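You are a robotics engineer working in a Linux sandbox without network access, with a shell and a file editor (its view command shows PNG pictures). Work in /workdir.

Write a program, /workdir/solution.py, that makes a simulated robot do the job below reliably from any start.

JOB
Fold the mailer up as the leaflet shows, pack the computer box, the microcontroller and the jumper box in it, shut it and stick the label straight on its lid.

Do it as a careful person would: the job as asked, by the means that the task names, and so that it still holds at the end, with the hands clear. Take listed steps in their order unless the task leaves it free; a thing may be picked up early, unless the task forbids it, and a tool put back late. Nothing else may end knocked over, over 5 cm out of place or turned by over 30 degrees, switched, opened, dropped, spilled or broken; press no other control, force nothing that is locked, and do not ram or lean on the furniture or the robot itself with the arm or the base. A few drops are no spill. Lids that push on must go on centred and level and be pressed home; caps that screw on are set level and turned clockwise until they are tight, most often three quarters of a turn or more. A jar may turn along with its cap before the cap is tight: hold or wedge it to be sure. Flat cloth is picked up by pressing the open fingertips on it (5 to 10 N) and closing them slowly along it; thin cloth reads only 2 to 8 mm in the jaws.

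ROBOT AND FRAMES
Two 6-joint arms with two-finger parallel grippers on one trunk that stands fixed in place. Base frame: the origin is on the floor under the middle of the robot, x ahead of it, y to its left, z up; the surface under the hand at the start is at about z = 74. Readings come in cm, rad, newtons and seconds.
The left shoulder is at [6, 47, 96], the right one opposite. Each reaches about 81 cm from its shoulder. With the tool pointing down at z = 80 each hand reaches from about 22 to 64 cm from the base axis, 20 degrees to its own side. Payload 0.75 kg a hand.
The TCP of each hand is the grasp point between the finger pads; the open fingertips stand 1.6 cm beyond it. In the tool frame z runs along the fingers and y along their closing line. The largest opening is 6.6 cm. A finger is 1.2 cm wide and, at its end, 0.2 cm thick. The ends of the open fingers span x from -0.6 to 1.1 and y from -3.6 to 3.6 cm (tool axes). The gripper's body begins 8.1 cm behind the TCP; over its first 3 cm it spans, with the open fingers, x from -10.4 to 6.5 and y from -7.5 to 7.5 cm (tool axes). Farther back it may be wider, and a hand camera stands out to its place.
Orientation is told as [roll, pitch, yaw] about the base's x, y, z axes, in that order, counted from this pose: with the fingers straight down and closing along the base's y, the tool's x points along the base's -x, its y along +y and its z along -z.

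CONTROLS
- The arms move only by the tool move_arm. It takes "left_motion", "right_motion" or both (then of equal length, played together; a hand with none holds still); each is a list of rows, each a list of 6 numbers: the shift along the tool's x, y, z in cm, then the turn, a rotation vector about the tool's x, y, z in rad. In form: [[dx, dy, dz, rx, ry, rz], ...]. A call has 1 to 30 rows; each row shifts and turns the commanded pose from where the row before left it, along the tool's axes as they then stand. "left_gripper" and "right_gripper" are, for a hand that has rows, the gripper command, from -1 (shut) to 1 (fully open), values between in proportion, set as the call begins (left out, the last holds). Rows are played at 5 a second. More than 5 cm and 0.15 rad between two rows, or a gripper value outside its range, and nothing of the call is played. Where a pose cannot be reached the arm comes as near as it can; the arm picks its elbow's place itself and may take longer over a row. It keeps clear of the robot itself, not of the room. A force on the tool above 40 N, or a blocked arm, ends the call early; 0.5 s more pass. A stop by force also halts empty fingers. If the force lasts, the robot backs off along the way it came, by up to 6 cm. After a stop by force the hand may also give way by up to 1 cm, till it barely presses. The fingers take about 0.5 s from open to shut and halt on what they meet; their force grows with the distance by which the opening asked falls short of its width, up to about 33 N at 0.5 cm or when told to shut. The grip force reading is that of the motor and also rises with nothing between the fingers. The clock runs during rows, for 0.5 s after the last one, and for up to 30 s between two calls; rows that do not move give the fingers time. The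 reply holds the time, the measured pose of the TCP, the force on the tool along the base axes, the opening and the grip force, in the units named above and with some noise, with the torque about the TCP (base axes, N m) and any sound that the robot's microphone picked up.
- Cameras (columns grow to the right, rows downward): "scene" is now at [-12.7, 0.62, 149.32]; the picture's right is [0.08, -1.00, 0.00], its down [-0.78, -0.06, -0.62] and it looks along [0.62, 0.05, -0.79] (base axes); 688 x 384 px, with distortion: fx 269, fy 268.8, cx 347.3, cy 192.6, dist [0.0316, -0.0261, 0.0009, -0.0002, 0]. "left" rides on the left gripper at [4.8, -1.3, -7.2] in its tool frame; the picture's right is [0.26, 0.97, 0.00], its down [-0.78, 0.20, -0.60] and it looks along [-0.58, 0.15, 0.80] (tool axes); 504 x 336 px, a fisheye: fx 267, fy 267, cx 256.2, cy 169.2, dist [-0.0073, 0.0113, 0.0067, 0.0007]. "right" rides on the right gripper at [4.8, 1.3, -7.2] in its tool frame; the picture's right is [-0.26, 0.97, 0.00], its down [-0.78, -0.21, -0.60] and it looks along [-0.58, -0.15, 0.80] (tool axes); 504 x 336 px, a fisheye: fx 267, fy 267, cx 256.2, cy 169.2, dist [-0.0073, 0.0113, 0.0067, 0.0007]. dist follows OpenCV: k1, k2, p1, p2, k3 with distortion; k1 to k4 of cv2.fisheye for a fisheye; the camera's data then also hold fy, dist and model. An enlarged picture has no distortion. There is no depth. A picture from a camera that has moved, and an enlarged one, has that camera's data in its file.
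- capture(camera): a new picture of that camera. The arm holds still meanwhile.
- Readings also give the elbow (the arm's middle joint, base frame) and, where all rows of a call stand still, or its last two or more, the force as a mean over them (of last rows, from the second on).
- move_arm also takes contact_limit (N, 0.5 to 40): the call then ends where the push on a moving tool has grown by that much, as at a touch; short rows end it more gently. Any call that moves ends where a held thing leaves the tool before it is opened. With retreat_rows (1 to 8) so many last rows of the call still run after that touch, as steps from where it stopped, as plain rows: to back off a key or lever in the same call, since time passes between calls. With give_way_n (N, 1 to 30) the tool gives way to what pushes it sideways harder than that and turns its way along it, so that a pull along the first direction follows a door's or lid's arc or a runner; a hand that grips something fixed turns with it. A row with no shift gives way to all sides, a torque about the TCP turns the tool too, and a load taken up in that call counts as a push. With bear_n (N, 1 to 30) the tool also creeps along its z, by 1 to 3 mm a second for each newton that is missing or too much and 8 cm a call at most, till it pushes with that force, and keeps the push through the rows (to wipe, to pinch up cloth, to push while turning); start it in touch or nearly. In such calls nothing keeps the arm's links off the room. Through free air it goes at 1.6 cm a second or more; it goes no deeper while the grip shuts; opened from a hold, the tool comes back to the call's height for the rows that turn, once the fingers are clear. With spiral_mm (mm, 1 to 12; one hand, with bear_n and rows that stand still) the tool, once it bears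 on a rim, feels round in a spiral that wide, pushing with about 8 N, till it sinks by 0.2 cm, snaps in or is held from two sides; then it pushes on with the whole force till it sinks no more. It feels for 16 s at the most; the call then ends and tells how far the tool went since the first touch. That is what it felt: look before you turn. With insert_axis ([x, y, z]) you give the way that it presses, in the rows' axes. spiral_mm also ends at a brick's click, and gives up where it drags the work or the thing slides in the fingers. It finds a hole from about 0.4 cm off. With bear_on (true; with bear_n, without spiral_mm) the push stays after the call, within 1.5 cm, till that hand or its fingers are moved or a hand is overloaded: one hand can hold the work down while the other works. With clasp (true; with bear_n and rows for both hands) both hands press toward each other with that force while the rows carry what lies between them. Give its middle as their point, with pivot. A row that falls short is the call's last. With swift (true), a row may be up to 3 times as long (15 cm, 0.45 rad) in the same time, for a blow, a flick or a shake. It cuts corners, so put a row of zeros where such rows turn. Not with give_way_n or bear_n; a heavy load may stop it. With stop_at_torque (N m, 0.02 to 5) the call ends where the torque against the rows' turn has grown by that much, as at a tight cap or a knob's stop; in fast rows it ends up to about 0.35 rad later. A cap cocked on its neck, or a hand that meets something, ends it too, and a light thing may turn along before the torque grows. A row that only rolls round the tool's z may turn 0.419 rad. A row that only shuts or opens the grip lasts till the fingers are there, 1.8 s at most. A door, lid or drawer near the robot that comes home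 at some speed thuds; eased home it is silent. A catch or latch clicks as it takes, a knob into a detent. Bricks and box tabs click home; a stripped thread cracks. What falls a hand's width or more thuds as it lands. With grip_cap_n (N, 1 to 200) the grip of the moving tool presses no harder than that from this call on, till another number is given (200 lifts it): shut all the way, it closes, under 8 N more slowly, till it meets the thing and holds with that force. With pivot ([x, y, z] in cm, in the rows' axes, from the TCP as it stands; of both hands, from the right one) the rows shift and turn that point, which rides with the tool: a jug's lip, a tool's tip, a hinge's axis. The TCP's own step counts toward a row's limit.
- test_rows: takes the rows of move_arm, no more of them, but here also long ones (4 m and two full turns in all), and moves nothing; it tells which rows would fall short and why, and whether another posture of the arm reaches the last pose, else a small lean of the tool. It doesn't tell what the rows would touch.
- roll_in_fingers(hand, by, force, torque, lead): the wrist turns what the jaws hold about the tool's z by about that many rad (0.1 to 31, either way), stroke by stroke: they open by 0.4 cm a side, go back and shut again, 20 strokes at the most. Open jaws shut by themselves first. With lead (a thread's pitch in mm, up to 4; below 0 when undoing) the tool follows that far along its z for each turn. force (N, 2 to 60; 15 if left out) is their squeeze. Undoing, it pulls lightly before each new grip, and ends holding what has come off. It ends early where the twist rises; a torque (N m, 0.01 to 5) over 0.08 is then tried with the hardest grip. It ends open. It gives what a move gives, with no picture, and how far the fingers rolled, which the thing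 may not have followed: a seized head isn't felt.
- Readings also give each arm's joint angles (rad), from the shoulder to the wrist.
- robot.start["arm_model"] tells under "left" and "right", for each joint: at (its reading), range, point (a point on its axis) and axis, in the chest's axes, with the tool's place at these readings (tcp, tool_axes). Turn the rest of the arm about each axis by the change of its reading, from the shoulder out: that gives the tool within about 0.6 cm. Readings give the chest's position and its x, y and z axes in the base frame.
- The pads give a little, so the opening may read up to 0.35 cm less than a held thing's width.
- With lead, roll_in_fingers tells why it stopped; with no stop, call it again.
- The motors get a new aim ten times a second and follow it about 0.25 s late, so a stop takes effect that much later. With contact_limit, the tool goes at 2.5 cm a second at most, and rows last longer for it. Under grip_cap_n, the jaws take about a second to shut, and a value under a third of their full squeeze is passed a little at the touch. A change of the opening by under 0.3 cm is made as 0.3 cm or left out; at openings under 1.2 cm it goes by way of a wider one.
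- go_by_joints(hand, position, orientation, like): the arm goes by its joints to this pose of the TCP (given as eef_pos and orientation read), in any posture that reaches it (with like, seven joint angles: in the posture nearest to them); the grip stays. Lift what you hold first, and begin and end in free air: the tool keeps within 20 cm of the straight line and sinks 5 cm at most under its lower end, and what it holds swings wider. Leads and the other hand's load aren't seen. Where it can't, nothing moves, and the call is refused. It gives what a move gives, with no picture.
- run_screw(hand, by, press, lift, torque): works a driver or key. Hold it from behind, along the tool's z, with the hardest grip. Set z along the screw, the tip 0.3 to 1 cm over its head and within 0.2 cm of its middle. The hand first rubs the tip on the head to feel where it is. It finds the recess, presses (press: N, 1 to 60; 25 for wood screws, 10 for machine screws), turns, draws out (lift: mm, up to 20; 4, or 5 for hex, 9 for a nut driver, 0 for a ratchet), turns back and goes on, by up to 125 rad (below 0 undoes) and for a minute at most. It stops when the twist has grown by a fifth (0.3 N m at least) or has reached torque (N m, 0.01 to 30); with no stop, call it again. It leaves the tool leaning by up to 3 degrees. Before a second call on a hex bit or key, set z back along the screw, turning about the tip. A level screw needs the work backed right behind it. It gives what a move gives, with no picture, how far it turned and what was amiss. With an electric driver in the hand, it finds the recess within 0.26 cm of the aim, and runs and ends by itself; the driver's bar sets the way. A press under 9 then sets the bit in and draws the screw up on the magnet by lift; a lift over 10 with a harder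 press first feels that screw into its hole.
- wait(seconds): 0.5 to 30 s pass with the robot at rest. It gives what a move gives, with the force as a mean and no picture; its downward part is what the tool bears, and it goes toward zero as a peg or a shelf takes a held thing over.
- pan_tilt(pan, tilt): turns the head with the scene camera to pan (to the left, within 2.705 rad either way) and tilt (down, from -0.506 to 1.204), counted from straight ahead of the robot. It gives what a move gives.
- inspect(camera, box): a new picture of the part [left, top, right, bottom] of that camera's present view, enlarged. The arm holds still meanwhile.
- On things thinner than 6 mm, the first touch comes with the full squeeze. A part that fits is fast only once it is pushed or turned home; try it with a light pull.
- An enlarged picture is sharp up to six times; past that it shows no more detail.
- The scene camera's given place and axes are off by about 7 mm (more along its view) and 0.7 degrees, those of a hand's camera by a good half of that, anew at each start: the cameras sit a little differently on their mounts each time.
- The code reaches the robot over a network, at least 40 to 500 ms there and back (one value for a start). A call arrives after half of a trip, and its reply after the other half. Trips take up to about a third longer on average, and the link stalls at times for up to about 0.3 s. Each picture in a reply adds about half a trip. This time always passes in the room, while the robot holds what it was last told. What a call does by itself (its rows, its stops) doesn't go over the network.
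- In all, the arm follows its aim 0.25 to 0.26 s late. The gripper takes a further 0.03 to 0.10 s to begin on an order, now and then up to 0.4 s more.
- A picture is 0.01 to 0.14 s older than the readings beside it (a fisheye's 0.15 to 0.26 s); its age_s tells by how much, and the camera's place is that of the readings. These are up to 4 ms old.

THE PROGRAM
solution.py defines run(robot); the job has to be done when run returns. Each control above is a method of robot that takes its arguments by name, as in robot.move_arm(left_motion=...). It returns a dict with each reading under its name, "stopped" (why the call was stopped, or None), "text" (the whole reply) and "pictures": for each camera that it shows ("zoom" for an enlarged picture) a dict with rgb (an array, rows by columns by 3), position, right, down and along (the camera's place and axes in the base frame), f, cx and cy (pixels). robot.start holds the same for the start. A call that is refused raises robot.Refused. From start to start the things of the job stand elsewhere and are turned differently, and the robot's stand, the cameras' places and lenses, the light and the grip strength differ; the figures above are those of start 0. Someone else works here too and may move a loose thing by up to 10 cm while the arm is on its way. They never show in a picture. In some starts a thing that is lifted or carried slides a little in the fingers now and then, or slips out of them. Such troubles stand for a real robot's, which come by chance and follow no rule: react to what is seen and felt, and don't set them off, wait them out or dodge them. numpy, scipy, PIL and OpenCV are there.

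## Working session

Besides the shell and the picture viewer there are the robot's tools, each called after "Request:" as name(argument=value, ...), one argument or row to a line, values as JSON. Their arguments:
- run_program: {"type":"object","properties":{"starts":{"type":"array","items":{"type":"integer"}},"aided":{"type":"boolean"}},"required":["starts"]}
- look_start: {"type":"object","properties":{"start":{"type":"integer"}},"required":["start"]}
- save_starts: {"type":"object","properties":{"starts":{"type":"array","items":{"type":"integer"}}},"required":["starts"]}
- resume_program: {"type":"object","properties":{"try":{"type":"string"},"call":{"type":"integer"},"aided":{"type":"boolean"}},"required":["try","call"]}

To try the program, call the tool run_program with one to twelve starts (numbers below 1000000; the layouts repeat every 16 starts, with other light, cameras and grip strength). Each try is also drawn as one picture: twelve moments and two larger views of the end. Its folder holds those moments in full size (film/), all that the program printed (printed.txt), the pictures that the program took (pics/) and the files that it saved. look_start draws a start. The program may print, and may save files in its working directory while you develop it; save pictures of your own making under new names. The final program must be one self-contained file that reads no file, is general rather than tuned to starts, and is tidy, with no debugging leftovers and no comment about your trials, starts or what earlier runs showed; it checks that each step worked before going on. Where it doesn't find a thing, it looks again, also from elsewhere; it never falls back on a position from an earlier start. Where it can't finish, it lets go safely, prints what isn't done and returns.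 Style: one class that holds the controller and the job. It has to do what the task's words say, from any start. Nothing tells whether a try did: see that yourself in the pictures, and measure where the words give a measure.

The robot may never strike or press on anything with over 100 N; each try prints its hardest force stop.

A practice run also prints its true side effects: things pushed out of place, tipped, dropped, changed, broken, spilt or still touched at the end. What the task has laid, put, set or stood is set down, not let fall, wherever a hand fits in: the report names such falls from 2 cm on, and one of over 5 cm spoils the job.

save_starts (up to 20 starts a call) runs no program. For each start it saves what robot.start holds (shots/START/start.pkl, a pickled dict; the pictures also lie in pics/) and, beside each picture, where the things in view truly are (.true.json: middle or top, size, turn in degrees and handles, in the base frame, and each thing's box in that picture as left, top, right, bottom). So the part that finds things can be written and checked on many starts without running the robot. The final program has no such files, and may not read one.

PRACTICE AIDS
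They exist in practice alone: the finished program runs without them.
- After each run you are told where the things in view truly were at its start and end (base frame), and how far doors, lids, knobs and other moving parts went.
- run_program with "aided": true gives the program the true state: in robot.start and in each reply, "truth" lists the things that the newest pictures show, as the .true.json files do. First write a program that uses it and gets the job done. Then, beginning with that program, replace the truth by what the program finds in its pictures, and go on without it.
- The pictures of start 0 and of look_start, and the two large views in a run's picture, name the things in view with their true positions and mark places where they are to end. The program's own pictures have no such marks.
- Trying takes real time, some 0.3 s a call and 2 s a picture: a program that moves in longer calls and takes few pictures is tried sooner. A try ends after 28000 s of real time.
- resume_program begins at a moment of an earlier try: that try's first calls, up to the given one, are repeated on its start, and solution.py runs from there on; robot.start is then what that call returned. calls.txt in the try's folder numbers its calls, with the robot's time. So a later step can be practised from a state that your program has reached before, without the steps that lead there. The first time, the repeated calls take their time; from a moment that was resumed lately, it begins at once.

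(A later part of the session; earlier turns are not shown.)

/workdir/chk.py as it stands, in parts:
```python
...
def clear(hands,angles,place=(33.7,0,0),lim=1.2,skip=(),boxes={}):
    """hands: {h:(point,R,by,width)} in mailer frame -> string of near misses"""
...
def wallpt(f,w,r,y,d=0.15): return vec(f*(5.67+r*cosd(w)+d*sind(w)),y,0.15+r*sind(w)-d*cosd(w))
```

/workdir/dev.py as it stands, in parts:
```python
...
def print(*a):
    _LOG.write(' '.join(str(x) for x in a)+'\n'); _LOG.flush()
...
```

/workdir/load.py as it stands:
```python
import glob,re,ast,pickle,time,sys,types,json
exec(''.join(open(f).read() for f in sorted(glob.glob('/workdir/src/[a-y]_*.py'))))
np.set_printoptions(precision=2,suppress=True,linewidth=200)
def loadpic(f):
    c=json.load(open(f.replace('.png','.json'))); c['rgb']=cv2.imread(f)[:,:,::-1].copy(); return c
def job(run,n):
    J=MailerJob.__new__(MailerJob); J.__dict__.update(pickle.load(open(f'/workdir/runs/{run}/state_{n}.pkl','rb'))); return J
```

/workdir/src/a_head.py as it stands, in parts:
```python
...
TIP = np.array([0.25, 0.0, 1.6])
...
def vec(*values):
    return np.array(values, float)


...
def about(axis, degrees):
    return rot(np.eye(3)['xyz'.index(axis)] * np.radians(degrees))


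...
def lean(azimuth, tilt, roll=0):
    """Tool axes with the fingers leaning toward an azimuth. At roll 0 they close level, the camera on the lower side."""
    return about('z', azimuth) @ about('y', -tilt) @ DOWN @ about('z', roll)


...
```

```bash
cd /workdir; cat > t1.py <<'E'
from chk import *
def Rw(w,e,a): return about('y',-w)@about('z',-a)@lean(-90,90-e,-90)
sk=('base',('wall',1),('ear',1,1),'lid',('wing',1))
for a,r in ((35,4.6),(42,4.4)):
  for w,wd in ((65,6.6),(65,0.3),(100,0.3),(130,0.3),(140,0.3)):
    A={('wall',1):w}
    by=vec(0.35,wd/2,1.5)
    print(a,w,wd,clear({1:(wallpt(1,w,r,6.7),Rw(w,0,a),by,wd),-1:((-2,-4,0.3),lean(80,30,0),TIP,6.6)} if w<70 else {1:(wallpt(1,w,r,6.7),Rw(w,0,a),by,wd)},A,skip=sk,lim=1.5))
for x,y in ((27,8),(30,-12),(36,6),(28,12.4)):
  print(x,y,[clear({1:(wallpt(1,w,4.4,6.7),Rw(w,0,40),vec(0.35,0.15,1.5),0.3)},{('wall',1):w},place=(x,y,0),skip=sk,lim=0.3) for w in (65,135)])
E
python3 t1.py
```

```text
35 65 6.6 l[1.4 1.0 -1.8]  | r[0.9 0.3 -1.3] f+1/(wall,-1):-0.1 | hands 10.3 f-1/d405
35 65 0.3 l[1.3 1.0 -1.7]  | r[0.9 0.3 -1.3] f+1/(wall,-1):-0.1 | hands 11.5 f-1/f-1
35 100 0.3 l[1.9 0.7 -2.7] 
35 130 0.3 l[2.7 0.8 2.5] rail/(outer,1):1.5 rail/(top,1):1.5 rail/table:1.8 cam/table:2.0
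35 140 0.3 l[2.9 1.0 2.2] rail/table:-0.2 rail/(outer,1):-0.2 rail/(top,1):-0.2 rail/(inner,1):0.3 rail/(ear,-1,1):0.6 cam/(inner,1):0.8 cam/table:1.1
42 65 6.6 l[1.2 1.0 -1.6] d405/tuck:0.9 | r[0.9 0.3 -1.3] f+1/(wall,-1):-0.1 | hands 10.4 f-1/d405
42 65 0.3 l[1.1 1.0 -1.6] d405/tuck:0.7 | r[0.9 0.3 -1.3] f+1/(wall,-1):-0.1 | hands 11.4 f-1/f-1
42 100 0.3 l[1.7 0.5 -2.5] d405/tuck:0.7
42 130 0.3 l[2.9 0.7 2.4] d405/tuck:0.7 rail/table:2.4
42 140 0.3 l UNREACHABLE:-9.0 rail/table:0.3 rail/(outer,1):0.6 rail/(ear,-1,1):0.6 rail/(top,1):0.7 d405/tuck:0.7 rail/(inner,1):1.3 cam/table:1.8
27 8 ['l[1.3 1.0 -1.9] ', 'l[3.0 1.1 2.2] rail/DECK:-0.8 rail/table:1.2']
30 -12 ['l[1.2 0.9 -1.4] ', 'l[-3.0 0.6 2.1] rail/table:1.2']
36 6 ['l[1.1 1.1 -1.7] ', 'l[2.7 0.9 2.3] rail/table:1.2']
28 12.4 ['l[1.2 1.1 -2.0] ', 'l[2.8 1.2 2.2] rail/DECK:0.2 rail/table:1.2']
```

```bash
cd /workdir && ls && cat src/a_head.py
```

```text
an1.py
an2.py
an3.py
an4.py
an5.py
an6.py
an7.py
an8.py
an9.py
build.py
chk.py
dev.py
exp.py
lib0.py
load.py
log.txt
lr.sh
mont.py
off1.py
pics
runs
shots
solution.py
src
start0
t1.py
tmp
top.py
vis0.py
"""Fold a mailer, pack three boxes in it, shut it and label it.

Lengths are in cm, angles in degrees unless they are joint angles. The mailer's frame has its origin on the table under
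the middle of the base, x toward the lid and y to the left. A hand is named by its side: +1 is left, -1 is right.
"""
import cv2
import numpy as np
from scipy.ndimage import map_coordinates
from scipy.optimize import least_squares
from scipy.spatial.transform import Rotation

LEFT, RIGHT = 1, -1
BACK, FRONT = 1, -1
NAME = {LEFT: 'left', RIGHT: 'right'}
TABLE = 74.0
JOINTS = [0, 1, 3, 4, 5, 6]
DOWN = np.diag([-1.0, 1.0, -1.0])
TIP = np.array([0.25, 0.0, 1.6])
STIFFNESS = np.array([80.0, 190, 260, 130, 100, 50])

CARD = 0.3
HALF_OUTLINE = [(-11.97, 1.6), (-11.97, 8.5), (-11.65, 8.5), (-11.65, 11.4), (-10.3, 13.65), (-5.85, 13.65), (-5.6, 13.7),
                (-5.6, 15.8), (-5.35, 15.8), (-5.2, 21.95), (-3.9, 21.95), (-3.9, 22.2), (-2.1, 22.2), (-2.1, 21.95),
                (2.1, 21.95), (2.1, 22.2), (3.9, 22.2), (3.9, 21.95), (5.2, 21.95), (5.35, 15.8), (5.6, 15.8), (5.6, 13.7),
                (5.85, 13.65), (10.3, 13.65), (11.65, 11.4), (11.65, 8.5), (11.97, 8.5), (12.2, 7.64), (12.8, 9.7),
                (14.6, 11.7), (17.0, 13.0), (20.2, 13.0), (22.8, 7.64), (23.0, 7.2), (27.5, 7.2), (28.6, 6.0), (28.6, 0.0)]
OUTLINE = np.array(HALF_OUTLINE + [(x, -y) for x, y in HALF_OUTLINE[::-1]])


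def panel_tree():
    """For each panel of the blank: its parent, a point on its crease, the axis it folds about and its corners when flat."""
    def span(x0, x1, y0, y1):
        return [(x0, y0), (x1, y0), (x1, y1), (x0, y1)]

    tree = {'base': (None, (0, 0), (0, 0), span(-5.67, 5.67, -8.83, 8.83))}
    for end in (BACK, FRONT):
        tree['wall', end] = 'base', (5.67 * end, 0), (0, -end), span(5.67 * end, 11.97 * end, -8.5, 8.5)
    tree['lid'] = ('wall', BACK), (11.97, 0), (0, -1), span(11.97, 23.0, -7.64, 7.64)
    tree['tuck'] = 'lid', (23.0, 0), (0, -1), [(23.0, -7.2), (27.5, -7.2), (28.6, -6.0), (28.6, 6.0), (27.5, 7.2), (23.0, 7.2)]
    for h in NAME:
        for end in (BACK, FRONT):
            ear = [(5.85, 8.5), (11.65, 8.5), (11.65, 11.4), (10.3, 13.65), (5.85, 13.65)]
            tree['ear', end, h] = ('wall', end), (0, 8.5 * h), (h, 0), [(x * end, y * h) for x, y in ear]
        tree['outer', h] = 'base', (0, 8.83 * h), (h, 0), span(-5.6, 5.6, 8.83 * h, 15.13 * h)
        tree['top', h] = ('outer', h), (0, 15.13 * h), (h, 0), span(-5.6, 5.6, 15.13 * h, 15.83 * h)
        tree['inner', h] = ('top', h), (0, 15.83 * h), (h, 0), span(-5.3, 5.3, 15.83 * h, 21.95 * h)
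        wing = [(12.2, 7.64), (22.8, 7.64), (20.2, 13.0), (17.0, 13.0), (14.6, 11.7), (12.8, 9.7)]
        tree['wing', h] = 'lid', (0, 7.64 * h), (h, 0), [(x, y * h) for x, y in wing]
    return tree


PANELS = panel_tree()


def vec(*values):
    return np.array(values, float)


def unit(v):
    return np.asarray(v, float) / np.linalg.norm(v)


def rot(v):
    return cv2.Rodrigues(np.asarray(v, float))[0]


def rotvec(R):
    return cv2.Rodrigues(np.asarray(R, float))[0].ravel() if np.trace(R) > -0.9 else Rotation.from_matrix(R).as_rotvec()


def about(axis, degrees):
    return rot(np.eye(3)['xyz'.index(axis)] * np.radians(degrees))


def sind(degrees):
    return np.sin(np.radians(degrees))


def cosd(degrees):
    return np.cos(np.radians(degrees))


def lean(azimuth, tilt, roll=0):
    """Tool axes with the fingers leaning toward an azimuth. At roll 0 they close level, the camera on the lower side."""
    return about('z', azimuth) @ about('y', -tilt) @ DOWN @ about('z', roll)


def folded(panel, points, angles):
    """Where points of a panel, given as on the flat blank with their height over it, lie when the creases have these angles."""
    points = np.array(points, float)
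    while panel != 'base':
        parent, hinge, axis, _ = PANELS[panel]
        hinge = vec(*hinge, CARD / 2)
        points = (points - hinge) @ rot(vec(*axis, 0) * np.radians(angles.get(panel, 0))).T + hinge
        panel = parent
    return points


def project(cam, points):
    X = (np.atleast_2d(points) - cam['position']) @ cam['axes']
    if cam['fisheye']:
        r = np.hypot(X[:, 0], X[:, 1]) + 1e-9
        t = np.arctan2(r, X[:, 2])
        xy = X[:, :2] * (t * np.polyval([*cam['dist'][::-1], 1], t * t) / r)[:, None]
    else:
        k1, k2, p1, p2, k3 = cam['dist']
        x, y = (X[:, :2] / np.maximum(X[:, 2:], 1e-3)).T
        r = np.minimum(x * x + y * y, 3)
        g = 1 + r * (k1 + r * (k2 + r * k3))
        xy = np.c_[x * g + 2 * p1 * x * y + p2 * (r + 2 * x * x), y * g + p1 * (r + 2 * y * y) + 2 * p2 * x * y]
    return xy * cam['focus'] + cam['centre']


def shifted(cam, change, pivot=None):
    """The camera, turned about a pivot (itself by default) by change[3:] and shifted by change[:3]."""
    R = rot(change[3:6])
    pivot = cam['position'] if pivot is None else pivot
    return dict(cam, position=pivot + R @ (cam['position'] - pivot) + change[:3], axes=R @ cam['axes'])


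def sample(image, pixels):
    return map_coordinates(image, [pixels[..., 1], pixels[..., 0]], order=1, mode='nearest')


class Setback(Exception):
    """A step that did not work out."""


class MailerJob:
    def __init__(self, robot):
        self.robot = robot
        self.reading = dict(robot.start)
        self.chain = {h: self.read_chain(h) for h in NAME}
        self.offset = {h: np.zeros(6) for h in NAME}
        self.mount = {h: np.zeros(6) for h in NAME}
        self.scene_error = np.zeros(6)
        self.play = {h: np.zeros(6) for h in NAME}
        self.command, self.goal = {}, {}
        for h in NAME:
            self.resync(h)
        self.scene = None
        self.place = vec(0, 0, 0)
```

```bash
cd /workdir && cat src/b_arm.py
```

```text
    # ---- arms ----

    def call(self, control, **arguments):
        reply = getattr(self.robot, control)(**arguments)
        self.reading.update(reply)
        return reply

    def read_chain(self, h):
        model, chest = self.reading['arm_model'][NAME[h]], vec(*self.reading['chest position'])
        u, _, w = np.linalg.svd(np.array(model['tool_axes']).T)
        return dict(at=np.array(model['at'])[JOINTS], range=np.array(model['range'])[JOINTS], tcp=model['tcp'] + chest,
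                    point=np.array(model['point'])[JOINTS] + chest, axis=[unit(model['axis'][j]) for j in JOINTS], R=u @ w)

    def forward(self, h, q):
        """TCP, tool axes, joint places and joint axes at these joint angles."""
        chain, R, t, places, axes = self.chain[h], np.eye(3), np.zeros(3), np.empty((6, 3)), np.empty((6, 3))
        for j in range(6):
            places[j], axes[j] = R @ chain['point'][j] + t, R @ chain['axis'][j]
            R = R @ rot(chain['axis'][j] * (q[j] - chain['at'][j]))
            t = places[j] - R @ chain['point'][j]
        return R @ chain['tcp'] + t, R @ chain['R'], places, axes

    def inverse(self, h, p, R, q):
        """The joint angles near q that bring the tool to a pose, or None."""
        low, high = (self.chain[h]['range'] + self.offset[h][:, None] + [0.04, -0.04]).T
        for _ in range(60):
            here, axes_here, places, axes = self.forward(h, q)
            miss = np.r_[p - here, 20 * rotvec(R @ axes_here.T)]
            if miss @ miss < 1e-4:
                break
            J = np.r_[np.cross(axes, here - places).T, 20 * axes.T]
            step = np.linalg.solve(J.T @ J + 0.3 * np.eye(6), J.T @ miss)
            q = np.clip(q + step * min(1, 0.4 / np.abs(step).max()), low, high)
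        return q if miss @ miss < 0.01 else None

    def posture(self, h, p, R):
        """Joint angles for a pose in the arm's usual posture, or None."""
        chain = self.chain[h]
        wrist = p - 20 * R[:, 2] - chain['point'][1]
        if np.linalg.norm(wrist) > 59.5:
            return None
        q = vec(np.arctan2(-h * wrist[1], wrist[0]), 0.4, 1.6, 0, 1, 0)
        for _ in range(6):
            _, _, places, axes = self.forward(h, q)
            J = np.cross(axes[:3], places[4] - places[:3]).T
            q[:3] += np.clip(np.linalg.solve(J.T @ J + np.eye(3), J.T @ (p - 20 * R[:, 2] - places[4])), -0.5, 0.5)
        _, _, places, axes = self.forward(h, q)
        forearm = unit(places[4] - places[3])
        hinge = np.cross(forearm, R[:, 2])
        q[3] = np.arctan2(np.cross(axes[4], hinge) @ axes[3], axes[4] @ hinge)
        q[4] = np.arccos(np.clip(forearm @ R[:, 2], -1, 1))
        _, now, _, axes = self.forward(h, q)
        q[5] = rotvec(R @ now.T) @ axes[5]
        return self.inverse(h, p, R, q)

    def joints(self, h):
        return np.array(self.reading[NAME[h] + '_joint angles'])[JOINTS] + self.offset[h]

    def pose(self, h):
        return self.forward(h, self.joints(h))[:2]

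    def force(self, h):
        return vec(*self.reading[NAME[h] + '_contact_force'])

    def width(self, h):
        return self.reading[NAME[h] + '_grip_width']

    def resync(self, h):
        """Take the measured pose as the commanded one, as the robot does after a stop."""
        turn = Rotation.from_euler('xyz', self.reading[NAME[h] + '_orientation']).as_matrix()
        self.command[h] = vec(*self.reading[NAME[h] + '_eef_pos']), turn @ DOWN
        self.goal[h] = self.joints(h), np.zeros(3)

    def anchor(self, h):
        """With the hand at rest in free air, work back from where it is to what it has been commanded."""
        self.goal[h] = self.joints(h), np.zeros(3)
        self.command[h] = self.order(h, *self.goal[h])

    def order(self, h, q, push):
        """The pose to command so that the soft joints come to rest at q while the tool pushes with a force."""
        p, _, places, axes = self.forward(h, q)
        weight = np.zeros(6)
        for mass, middle, count in ((0.8, (places[1] + places[2]) / 2, 2), (0.85, (places[2] + places[4]) / 2, 3),
                                    (0.95, (places[4] + p) / 2, 6)):
            weight[:count] += mass * 0.0981 * (np.cross(middle - places[:count], [0, 0, -1]) * axes[:count]).sum(1)
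        sag = weight * vec(0, 2.45, 2.55, 2.5, 12, 0)
        friction = vec(5.5, 0, 0, 3.3, 3, 5.5) + np.abs(weight) * vec(0, 1.68, 2.25, 0, 0, 0)
        load = np.cross(axes, p - places) @ push / 100
        return self.forward(h, q - self.offset[h] + (friction * self.play[h] - sag) / 1000 + load / STIFFNESS)[:2]

    def way(self, point, R, push=(0, 0, 0), by=TIP):
        """A waypoint that brings the tool's point `by` to a point; point, axes and push are in the mailer's frame."""
        turn = about('z', self.place[2])
        return self.to_world(point) - turn @ R @ by, turn @ R, turn @ vec(*push), by

    def to_world(self, points, place=None):
        x, y, yaw = self.place if place is None else place
        return np.asarray(points, float) @ about('z', yaw).T + (x, y, TABLE)

    def to_mailer(self, points):
        return (np.asarray(points, float) - (*self.place[:2], TABLE)) @ about('z', self.place[2])

    def tip(self, h, by=TIP):
        p, R = self.pose(h)
        return self.to_mailer(p + R @ by)

    def move(self, ways, speed=12, turn=0.6, rest=0, **options):
        """Lead the hands through their waypoints on straight lines; the hands keep step with each other."""
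        ways = {h: w if isinstance(w, list) else [w] for h, w in ways.items()}
        paths = {h: [self.goal[h]] for h in ways}
        for i in range(max(map(len, ways.values()))):
            legs = {}
            for h, w in ways.items():
                (p, R, _, _), (goal, axes, push, by) = self.forward(h, paths[h][-1][0]), w[min(i, len(w) - 1)]
                legs[h] = p + R @ by, goal + axes @ by, R, rotvec(R.T @ axes), paths[h][-1][1], push, by
            count = max(max(np.linalg.norm(b - a) / speed, np.linalg.norm(swing) / turn, np.linalg.norm(g - f) / 25)
                        for a, b, _, swing, f, g, _ in legs.values())
            count = max(1, int(np.ceil(5 * count - 0.05)))
            for h, (a, b, R, swing, f, g, by) in legs.items():
                for t in np.arange(1, count + 1) / count:
                    axes = R @ rot(swing * t)
                    q = self.inverse(h, a + (b - a) * t - axes @ by, axes, paths[h][-1][0])
                    if q is None:
                        raise Setback(f'the {NAME[h]} hand cannot reach {(a + (b - a) * t).round(1)}')
                    paths[h].append((q, f + (g - f) * t))
        return self.run_paths({h: path[1:] + path[-1:] * rest for h, path in paths.items()}, **options)

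    def swing(self, targets, rest=0, **options):
        """Bring the hands to joint angles through free air, every joint at an even pace."""
        count = 1
        for h, q in targets.items():
            poses = [self.forward(h, a) for a in np.linspace(self.goal[h][0], q, 9)]
            for (p, R, _, _), (p2, R2, _, _) in zip(poses, poses[1:]):
                count = max(count, 8 * np.linalg.norm(p2 - p) / 4.2, 8 * np.linalg.norm(rotvec(R.T @ R2)) / 0.14)
        steps = {h: list(np.linspace(self.goal[h][0], q, int(np.ceil(count)) + 1)[1:]) + [q] * rest for h, q in targets.items()}
        return self.run_paths({h: [(q, np.zeros(3)) for q in path] for h, path in steps.items()}, **options)

    def lean_on(self, pushes):
        """Let hands that touch something stay where they are and push with these forces (in the mailer's frame)."""
        turn = about('z', self.place[2])
        return self.run_paths({h: [(self.joints(h), self.goal[h][1] * (1 - t) + t * turn @ push) for t in (0.35, 0.7, 1, 1)]
                               for h, push in pushes.items()})

    def run_paths(self, paths, grip=None, **options):
        """Play lists of (joint angles, push) as rows. Returns whether they ran to their end."""
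        for first in range(0, len(next(iter(paths.values()))), 30):
            arguments = {NAME[h] + '_gripper': float(np.clip(width / 3.3 - 1, -1, 1)) for h, width in (grip or {}).items()}
            for h, path in paths.items():
                rows, (p, R) = [], self.command[h]
                for q, push in path[first:first + 30]:
                    self.play[h] = np.clip(self.play[h] + (q - self.goal[h][0]) / 0.002, -1, 1)
                    self.goal[h] = q, push
                    target, axes = self.order(h, q, push)
                    shift, swing = R.T @ (target - p), rotvec(R.T @ axes)
                    shift *= min(1, 4.9 / (np.linalg.norm(shift) + 1e-9))
                    swing *= min(1, 0.148 / (np.linalg.norm(swing) + 1e-9))
                    rows.append([*map(float, shift), *map(float, swing)])
                    p, R = p + R @ shift, R @ rot(swing)
                arguments[NAME[h] + '_motion'], self.command[h] = rows, (p, R)
            reply = self.call('move_arm', **arguments, **options)
            if reply['stopped'] or 'out of reach' in reply['text']:
                for h in NAME:
                    self.resync(h)
                return False
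        return True

    def jump(self, h, p, R):
        """Go by the robot's own joint motion, which also makes the commanded pose exactly known."""
        orientation = Rotation.from_matrix(R @ DOWN).as_euler('xyz')
        self.call('go_by_joints', hand=NAME[h], position=[float(v) for v in p], orientation=[float(v) for v in orientation])
        self.resync(h)
        self.command[h] = p, R
```

```bash
cd /workdir && cat dev.py exp.py build.py chk.py lr.sh
```

```text
import pickle, json, builtins
np.set_printoptions(precision=2, suppress=True, linewidth=200)
_LOG=open('log.txt','a')
def print(*a):
    _LOG.write(' '.join(str(x) for x in a)+'\n'); _LOG.flush()
class Dev(MailerJob):
    def __init__(s,robot,state=None):
        s.n=0; s.T={}; s.x={}
        if state is None: super().__init__(robot)
        else:
            s.__dict__.update(state); s.robot=robot; s.reading={**state['reading'],**robot.start}
        s.take(s.reading)
    def take(s,o):
        t=o.get('truth')
        if t:
            for a in (t['things'] if isinstance(t,dict) else t): s.T[a['name']]=dict(a,n=s.n)
    def call(s,control,**k):
        o=super().call(control,**k); s.n+=1; s.take(o)
        if control=='move_arm':
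            odd=[l for l in o['text'].split('\n') if not l.startswith(('time_s','left_','right_','chest','head','left joints allow','right joints allow','truth','stops so far'))]
            if odd: print('   NOTE',s.n,odd)
        return o
    def mark(s,tag=''):
        d={k:v for k,v in s.__dict__.items() if k!='robot'}
        d['reading']={k:v for k,v in s.reading.items() if k not in('pictures','truth')}
        if d['scene']: d['scene']={k:(np.zeros_like(v) if k=='rgb' else v) for k,v in d['scene'].items() if k not in('brown','light')}
        pickle.dump(d,open(f'state_{s.n}.pkl','wb')); print(f'== mark {s.n} {tag} t={s.reading["time_s"]}')
    def show(s,tag='',hands=(1,-1),by=TIP):
        t=f'[{s.n}] {tag} t={s.reading["time_s"]}'
        for h in hands:
            p,R=s.pose(h); t+=f' | {NAME[h][0]} tip{s.tip(h,by)} d{(p-s.forward(h,s.goal[h][0])[0]).round(2)} F{s.force(h).round(0)} w{s.width(h)}'
        if s.reading.get('stopped'): t+=' STOP '+str(s.reading['stopped'])
        print(t)
    def angles(s,tag=''):
        m=s.T.get('mailer')
        if m: print(f'   [{s.n}] {tag} mailer',m['centre'],m['yaw']+90,m.get('tilt'),{k[7:].replace('left ','L').replace('right ','R').replace(' wall',''):v['now'] for k,v in s.T.items() if 'now' in v and v['n']>=s.n and abs(v['now'])>0.6})
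    def look(s,p=(3,0,3),r=12,tag=''):
        v=s.scene_view(s.to_world(np.array(p)+np.array([(r,r,0),(-r,-r,0),(r,-r,0),(-r,r,0)])*[0.55,1,1])); s.angles(tag); return v
def goto(c,h,w,grip=None,**k):
    q=c.posture(h,w[0],w[1]); c.swing({h:q},grip=None if grip is None else {h:grip},**k)
def touch(c,h,x,y,R,by=TIP,z=0,F=5):
    c.move({h:[c.way((x,y,z+1),R,by=by),c.way((x,y,z-0.1),R,by=by),c.way((x,y,z-0.2),R,(0,0,-F),by)]},speed=5,rest=1)
    t=c.tip(h,by); print('   touch',h,t,c.force(h)); return t
UP=vec(0,0,1)
def pin(c,h,x,y,F=18,tilt=25):
    R=lean(90*-h,tilt,0)
    goto(c,h,c.way((x,y,4),R),grip=6.6)
    c.move({h:[c.way((x,y,1.2),R),c.way((x,y,0.45),R,-3*UP)]},speed=5,rest=1)
    c.lean_on({h:-F*UP}); c.show('pinned',(h,))
def prise(c,h,E,L,tilt=12,F=6,top=40,gap=0.9):
    n=vec(0,h,0); E=vec(*E,0); up=UP; by=vec(0.35,3.45*h,1.5); R=lean(-90*h,tilt,-90*h)
    goto(c,h,c.way(E+(gap+1)*n+3*up,R,by=by),grip=6.6)
    c.move({h:[c.way(E+gap*n+0.5*up,R,by=by),c.way(E+gap*n,R,(0,0,-4),by)]},speed=4,rest=1)
    z=c.tip(h,by)[2]
    W=lambda d,a,F=0,Fz=0: c.way(E-L*n+(L+d)*(cosd(a)*n+sind(a)*up)+z*up,R,-F*(cosd(a)*n+sind(a)*up)-Fz*up,by)
    c.move({h:[W(0,0,F,f) for f in (6,5,4,3,2,1,0)]+[W(0,t,F) for t in np.linspace(0,top,11)[1:]]},speed=3,rest=1)
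    print('prised',z,c.tip(h,by),c.force(h)); c.look((E[0],12*h,2),12)
    c.move({h:[W(2,top)]},speed=6,rest=1); c.look((E[0],12*h,2),12)
    return z
def run(robot):
    c=Dev(robot,STATE); h=1; z=0.06
    by=vec(0.35,3.45,1.5); R=lean(-90,52,-90)
    W=lambda y,zz,x=10.8: c.way((x,y,z+zz),R,by=by)
    A=lambda w,y,r=5.1,d=0.0: c.way((5.67+r*cosd(w)+d*sind(w),y,r*sind(w)-d*cosd(w)+0.15),R,by=by)
    def L(tag):
        c.show(tag,(1,),by); c.look((8,8,2),10)
    c.move({1:[W(15,2),W(14.2,0.55),W(10.2,0.55)]},speed=5,rest=1); L('in')
    for w in (20,35,50):
        c.move({1:[A(w-7,10.2,d=-0.3),A(w,10.2,d=-0.3)]},speed=4,rest=1); L(f'ear w {w}')
    c.move({1:[A(35,10.2),A(20,10.2),A(8,10.2,d=0.1)]},speed=4,rest=1); L(f'down')
    c.move({1:[A(8,7.3,d=0.1)]},speed=4,rest=1); L(f'under')
    c.mark()
    for w in (30,50,70,50,30):
        c.move({1:[A(w,7.3,d=0.3)]},speed=3,rest=1); L(f'w {w}')
    c.mark()
import sys,glob,base64,zlib
src=''.join(open(f).read() for f in sorted(glob.glob('src/[a-y]_*.py')))
if sys.argv[1:2]==['final']:
    open('solution.py','w').write(src+open('src/z_run.py').read()); sys.exit()
st='None'
if len(sys.argv)>2:
    b=base64.b64encode(zlib.compress(open(f'runs/{sys.argv[1]}/state_{sys.argv[2]}.pkl','rb').read())).decode()
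    st=f'pickle.loads(__import__("zlib").decompress(__import__("base64").b64decode("{b}")))'
s=src+open('dev.py').read()+'\nSTATE='+st+'\n'+open('exp.py').read()
compile(s,'solution.py','exec'); open('solution.py','w').write(s)
# offline clearance checker (dev only)
from load import *
def polypts(poly,step=0.4):
    P=np.array(poly,float); lo,hi=P.min(0),P.max(0)
    G=np.mgrid[lo[0]:hi[0]:step*2,lo[1]:hi[1]:step*2].reshape(2,-1).T
    G=[g for g in G if cv2.pointPolygonTest(P.astype(np.float32),tuple(map(float,g)),False)>0]
    for a,b in zip(P,np.roll(P,-1,0)): G+=list(np.linspace(a,b,int(np.linalg.norm(b-a)/step)+2))
    return np.c_[np.array(G),np.full(len(G),0.15)]
PTS={k:polypts(v[3]) for k,v in PANELS.items()}
def boxd(X,lo,hi):
    d=np.maximum(lo-X,X-hi); return np.linalg.norm(np.maximum(d,0),axis=1)+np.minimum(d.max(1),0)
def parts(h,w):
    P={'rail':((-3.2,-7.6,-10),(2,7.6,-7.7)),'cam':((2,-1.3*h-1.4,-9.6),(6.4,-1.3*h+1.4,-7.3)),'d405':((-10.4,-2.6,-14),(-4,2.6,-10)),'body':((-4,-2.6,-22),(2.5,2.6,-10))}
    return P
def fingerbox(z,w,s):
    t=np.clip((1.6-z)/6.9,0,1); x0=-0.15-2.65*t; x1=0.9+1.9*t; a=w/2+0.45*t; b=w/2+0.25+2.75*t
    return (x0,x1,a,b) if s>0 else (x0,x1,-b,-a)
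def handsdf(X,h,w):
    out={k:boxd(X,np.array(a),np.array(b)) for k,(a,b) in parts(h,w).items()}
    for s in (1,-1):
        x0,x1,y0,y1=fingerbox(X[:,2],w,s); n=len(X)
        out['f%+d'%s]=boxd(X,np.c_[x0,y0,np.full(n,-7.7)],np.c_[x1,y1,np.full(n,1.6)])*0.93
    return out
def handpts(h,w):
    out={}
    for k,(a,b) in parts(h,w).items():
        out[k]=np.array(np.meshgrid(*[np.linspace(a[i],b[i],int((b[i]-a[i])/1.5)+2) for i in range(3)])).reshape(3,-1).T
    for s in (1,-1):
        L=[]
        for z in np.linspace(1.6,-7.7,12):
            x0,x1,y0,y1=fingerbox(z,w,s); L+=[(x,y,z) for x in (x0,(x0+x1)/2,x1) for y in (y0,y1)]
        out['f%+d'%s]=np.array(L)
    return out
J=job('024_start3',23); J.offset={h:np.zeros(6) for h in NAME}
def clear(hands,angles,place=(33.7,0,0),lim=1.2,skip=(),boxes={}):
    """hands: {h:(point,R,by,width)} in mailer frame -> string of near misses"""
    J.place=vec(*place); out=[]; W={}
    for h,(pt,R,by,w) in hands.items():
        p=vec(*pt)-R@by; hp={k:v@R.T+p for k,v in handpts(h,w).items()}; W[h]=(p,R,w,hp); near=[]
        for k in PANELS:
            X=(folded(k,PTS[k],angles)-p)@R
            for part,d in handsdf(X,h,w).items():
                if d.min()-0.15<lim and k not in skip: near.append((d.min()-0.15,f'{part}/{k}'))
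        for part,X in hp.items():
            if X[:,2].min()<lim+1 and part[0]!='f': near.append((X[:,2].min(),f'{part}/table'))
            d=boxd(J.to_world(X),vec(-50,-60,77.2),vec(17.8,60,83.2)).min()
            if d<lim+0.5: near.append((d,f'{part}/DECK'))
            for n,(lo,hi) in boxes.items():
                d=boxd(X,vec(*lo),vec(*hi)).min()
                if d<lim: near.append((d,f'{part}/{n}'))
        wp=J.way(pt,R,by=by); q=J.posture(h,wp[0],wp[1])
        if q is None: near.append((-9,'UNREACHABLE'))
        else:
            pl=J.forward(h,q)[2]; arm=np.linspace(pl[2],pl[4],12)
            d=boxd(arm,vec(-50,-60,77.2),vec(17.8,60,83.2)).min()-3.5
            if d<lim: near.append((d,'arm/DECK'))
            if abs(q[4])<0.2: near.append((0,'SINGULAR'))
        out.append(NAME[h][0]+('' if q is None else '[%.1f %.1f %.1f]'%tuple(q[3:]))+' '+' '.join(f'{n}:{d:.1f}' for d,n in sorted(near)).replace("'",'').replace(', ',','))
    if len(W)==2:
        p,R,w,_=W[1]; d=min((v.min(),a+'/'+b) for b,X in W[-1][3].items() for a,v in handsdf((X-p)@R,1,w).items())
        out.append('hands %.1f %s'%d)
    return ' | '.join(out)
def wallpt(f,w,r,y,d=0.15): return vec(f*(5.67+r*cosd(w)+d*sind(w)),y,0.15+r*sind(w)-d*cosd(w))
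#!/bin/bash
# show log of the newest run, montage of its own pictures
d=$(ls -d /workdir/runs/* | sort -V | tail -1); echo $d; cat $d/log.txt | cut -c1-330; tail -5 $d/printed.txt | cut -c1-300
fs=$(ls $d/pics/*.png | grep -v '/000_' | grep -E "${1:-zoom}" | tail -${3:-12})
[ -n "$fs" ] && python3 /workdir/mont.py /workdir/tmp/b.png ${2:-3} ${4:-0.7} $fs
```

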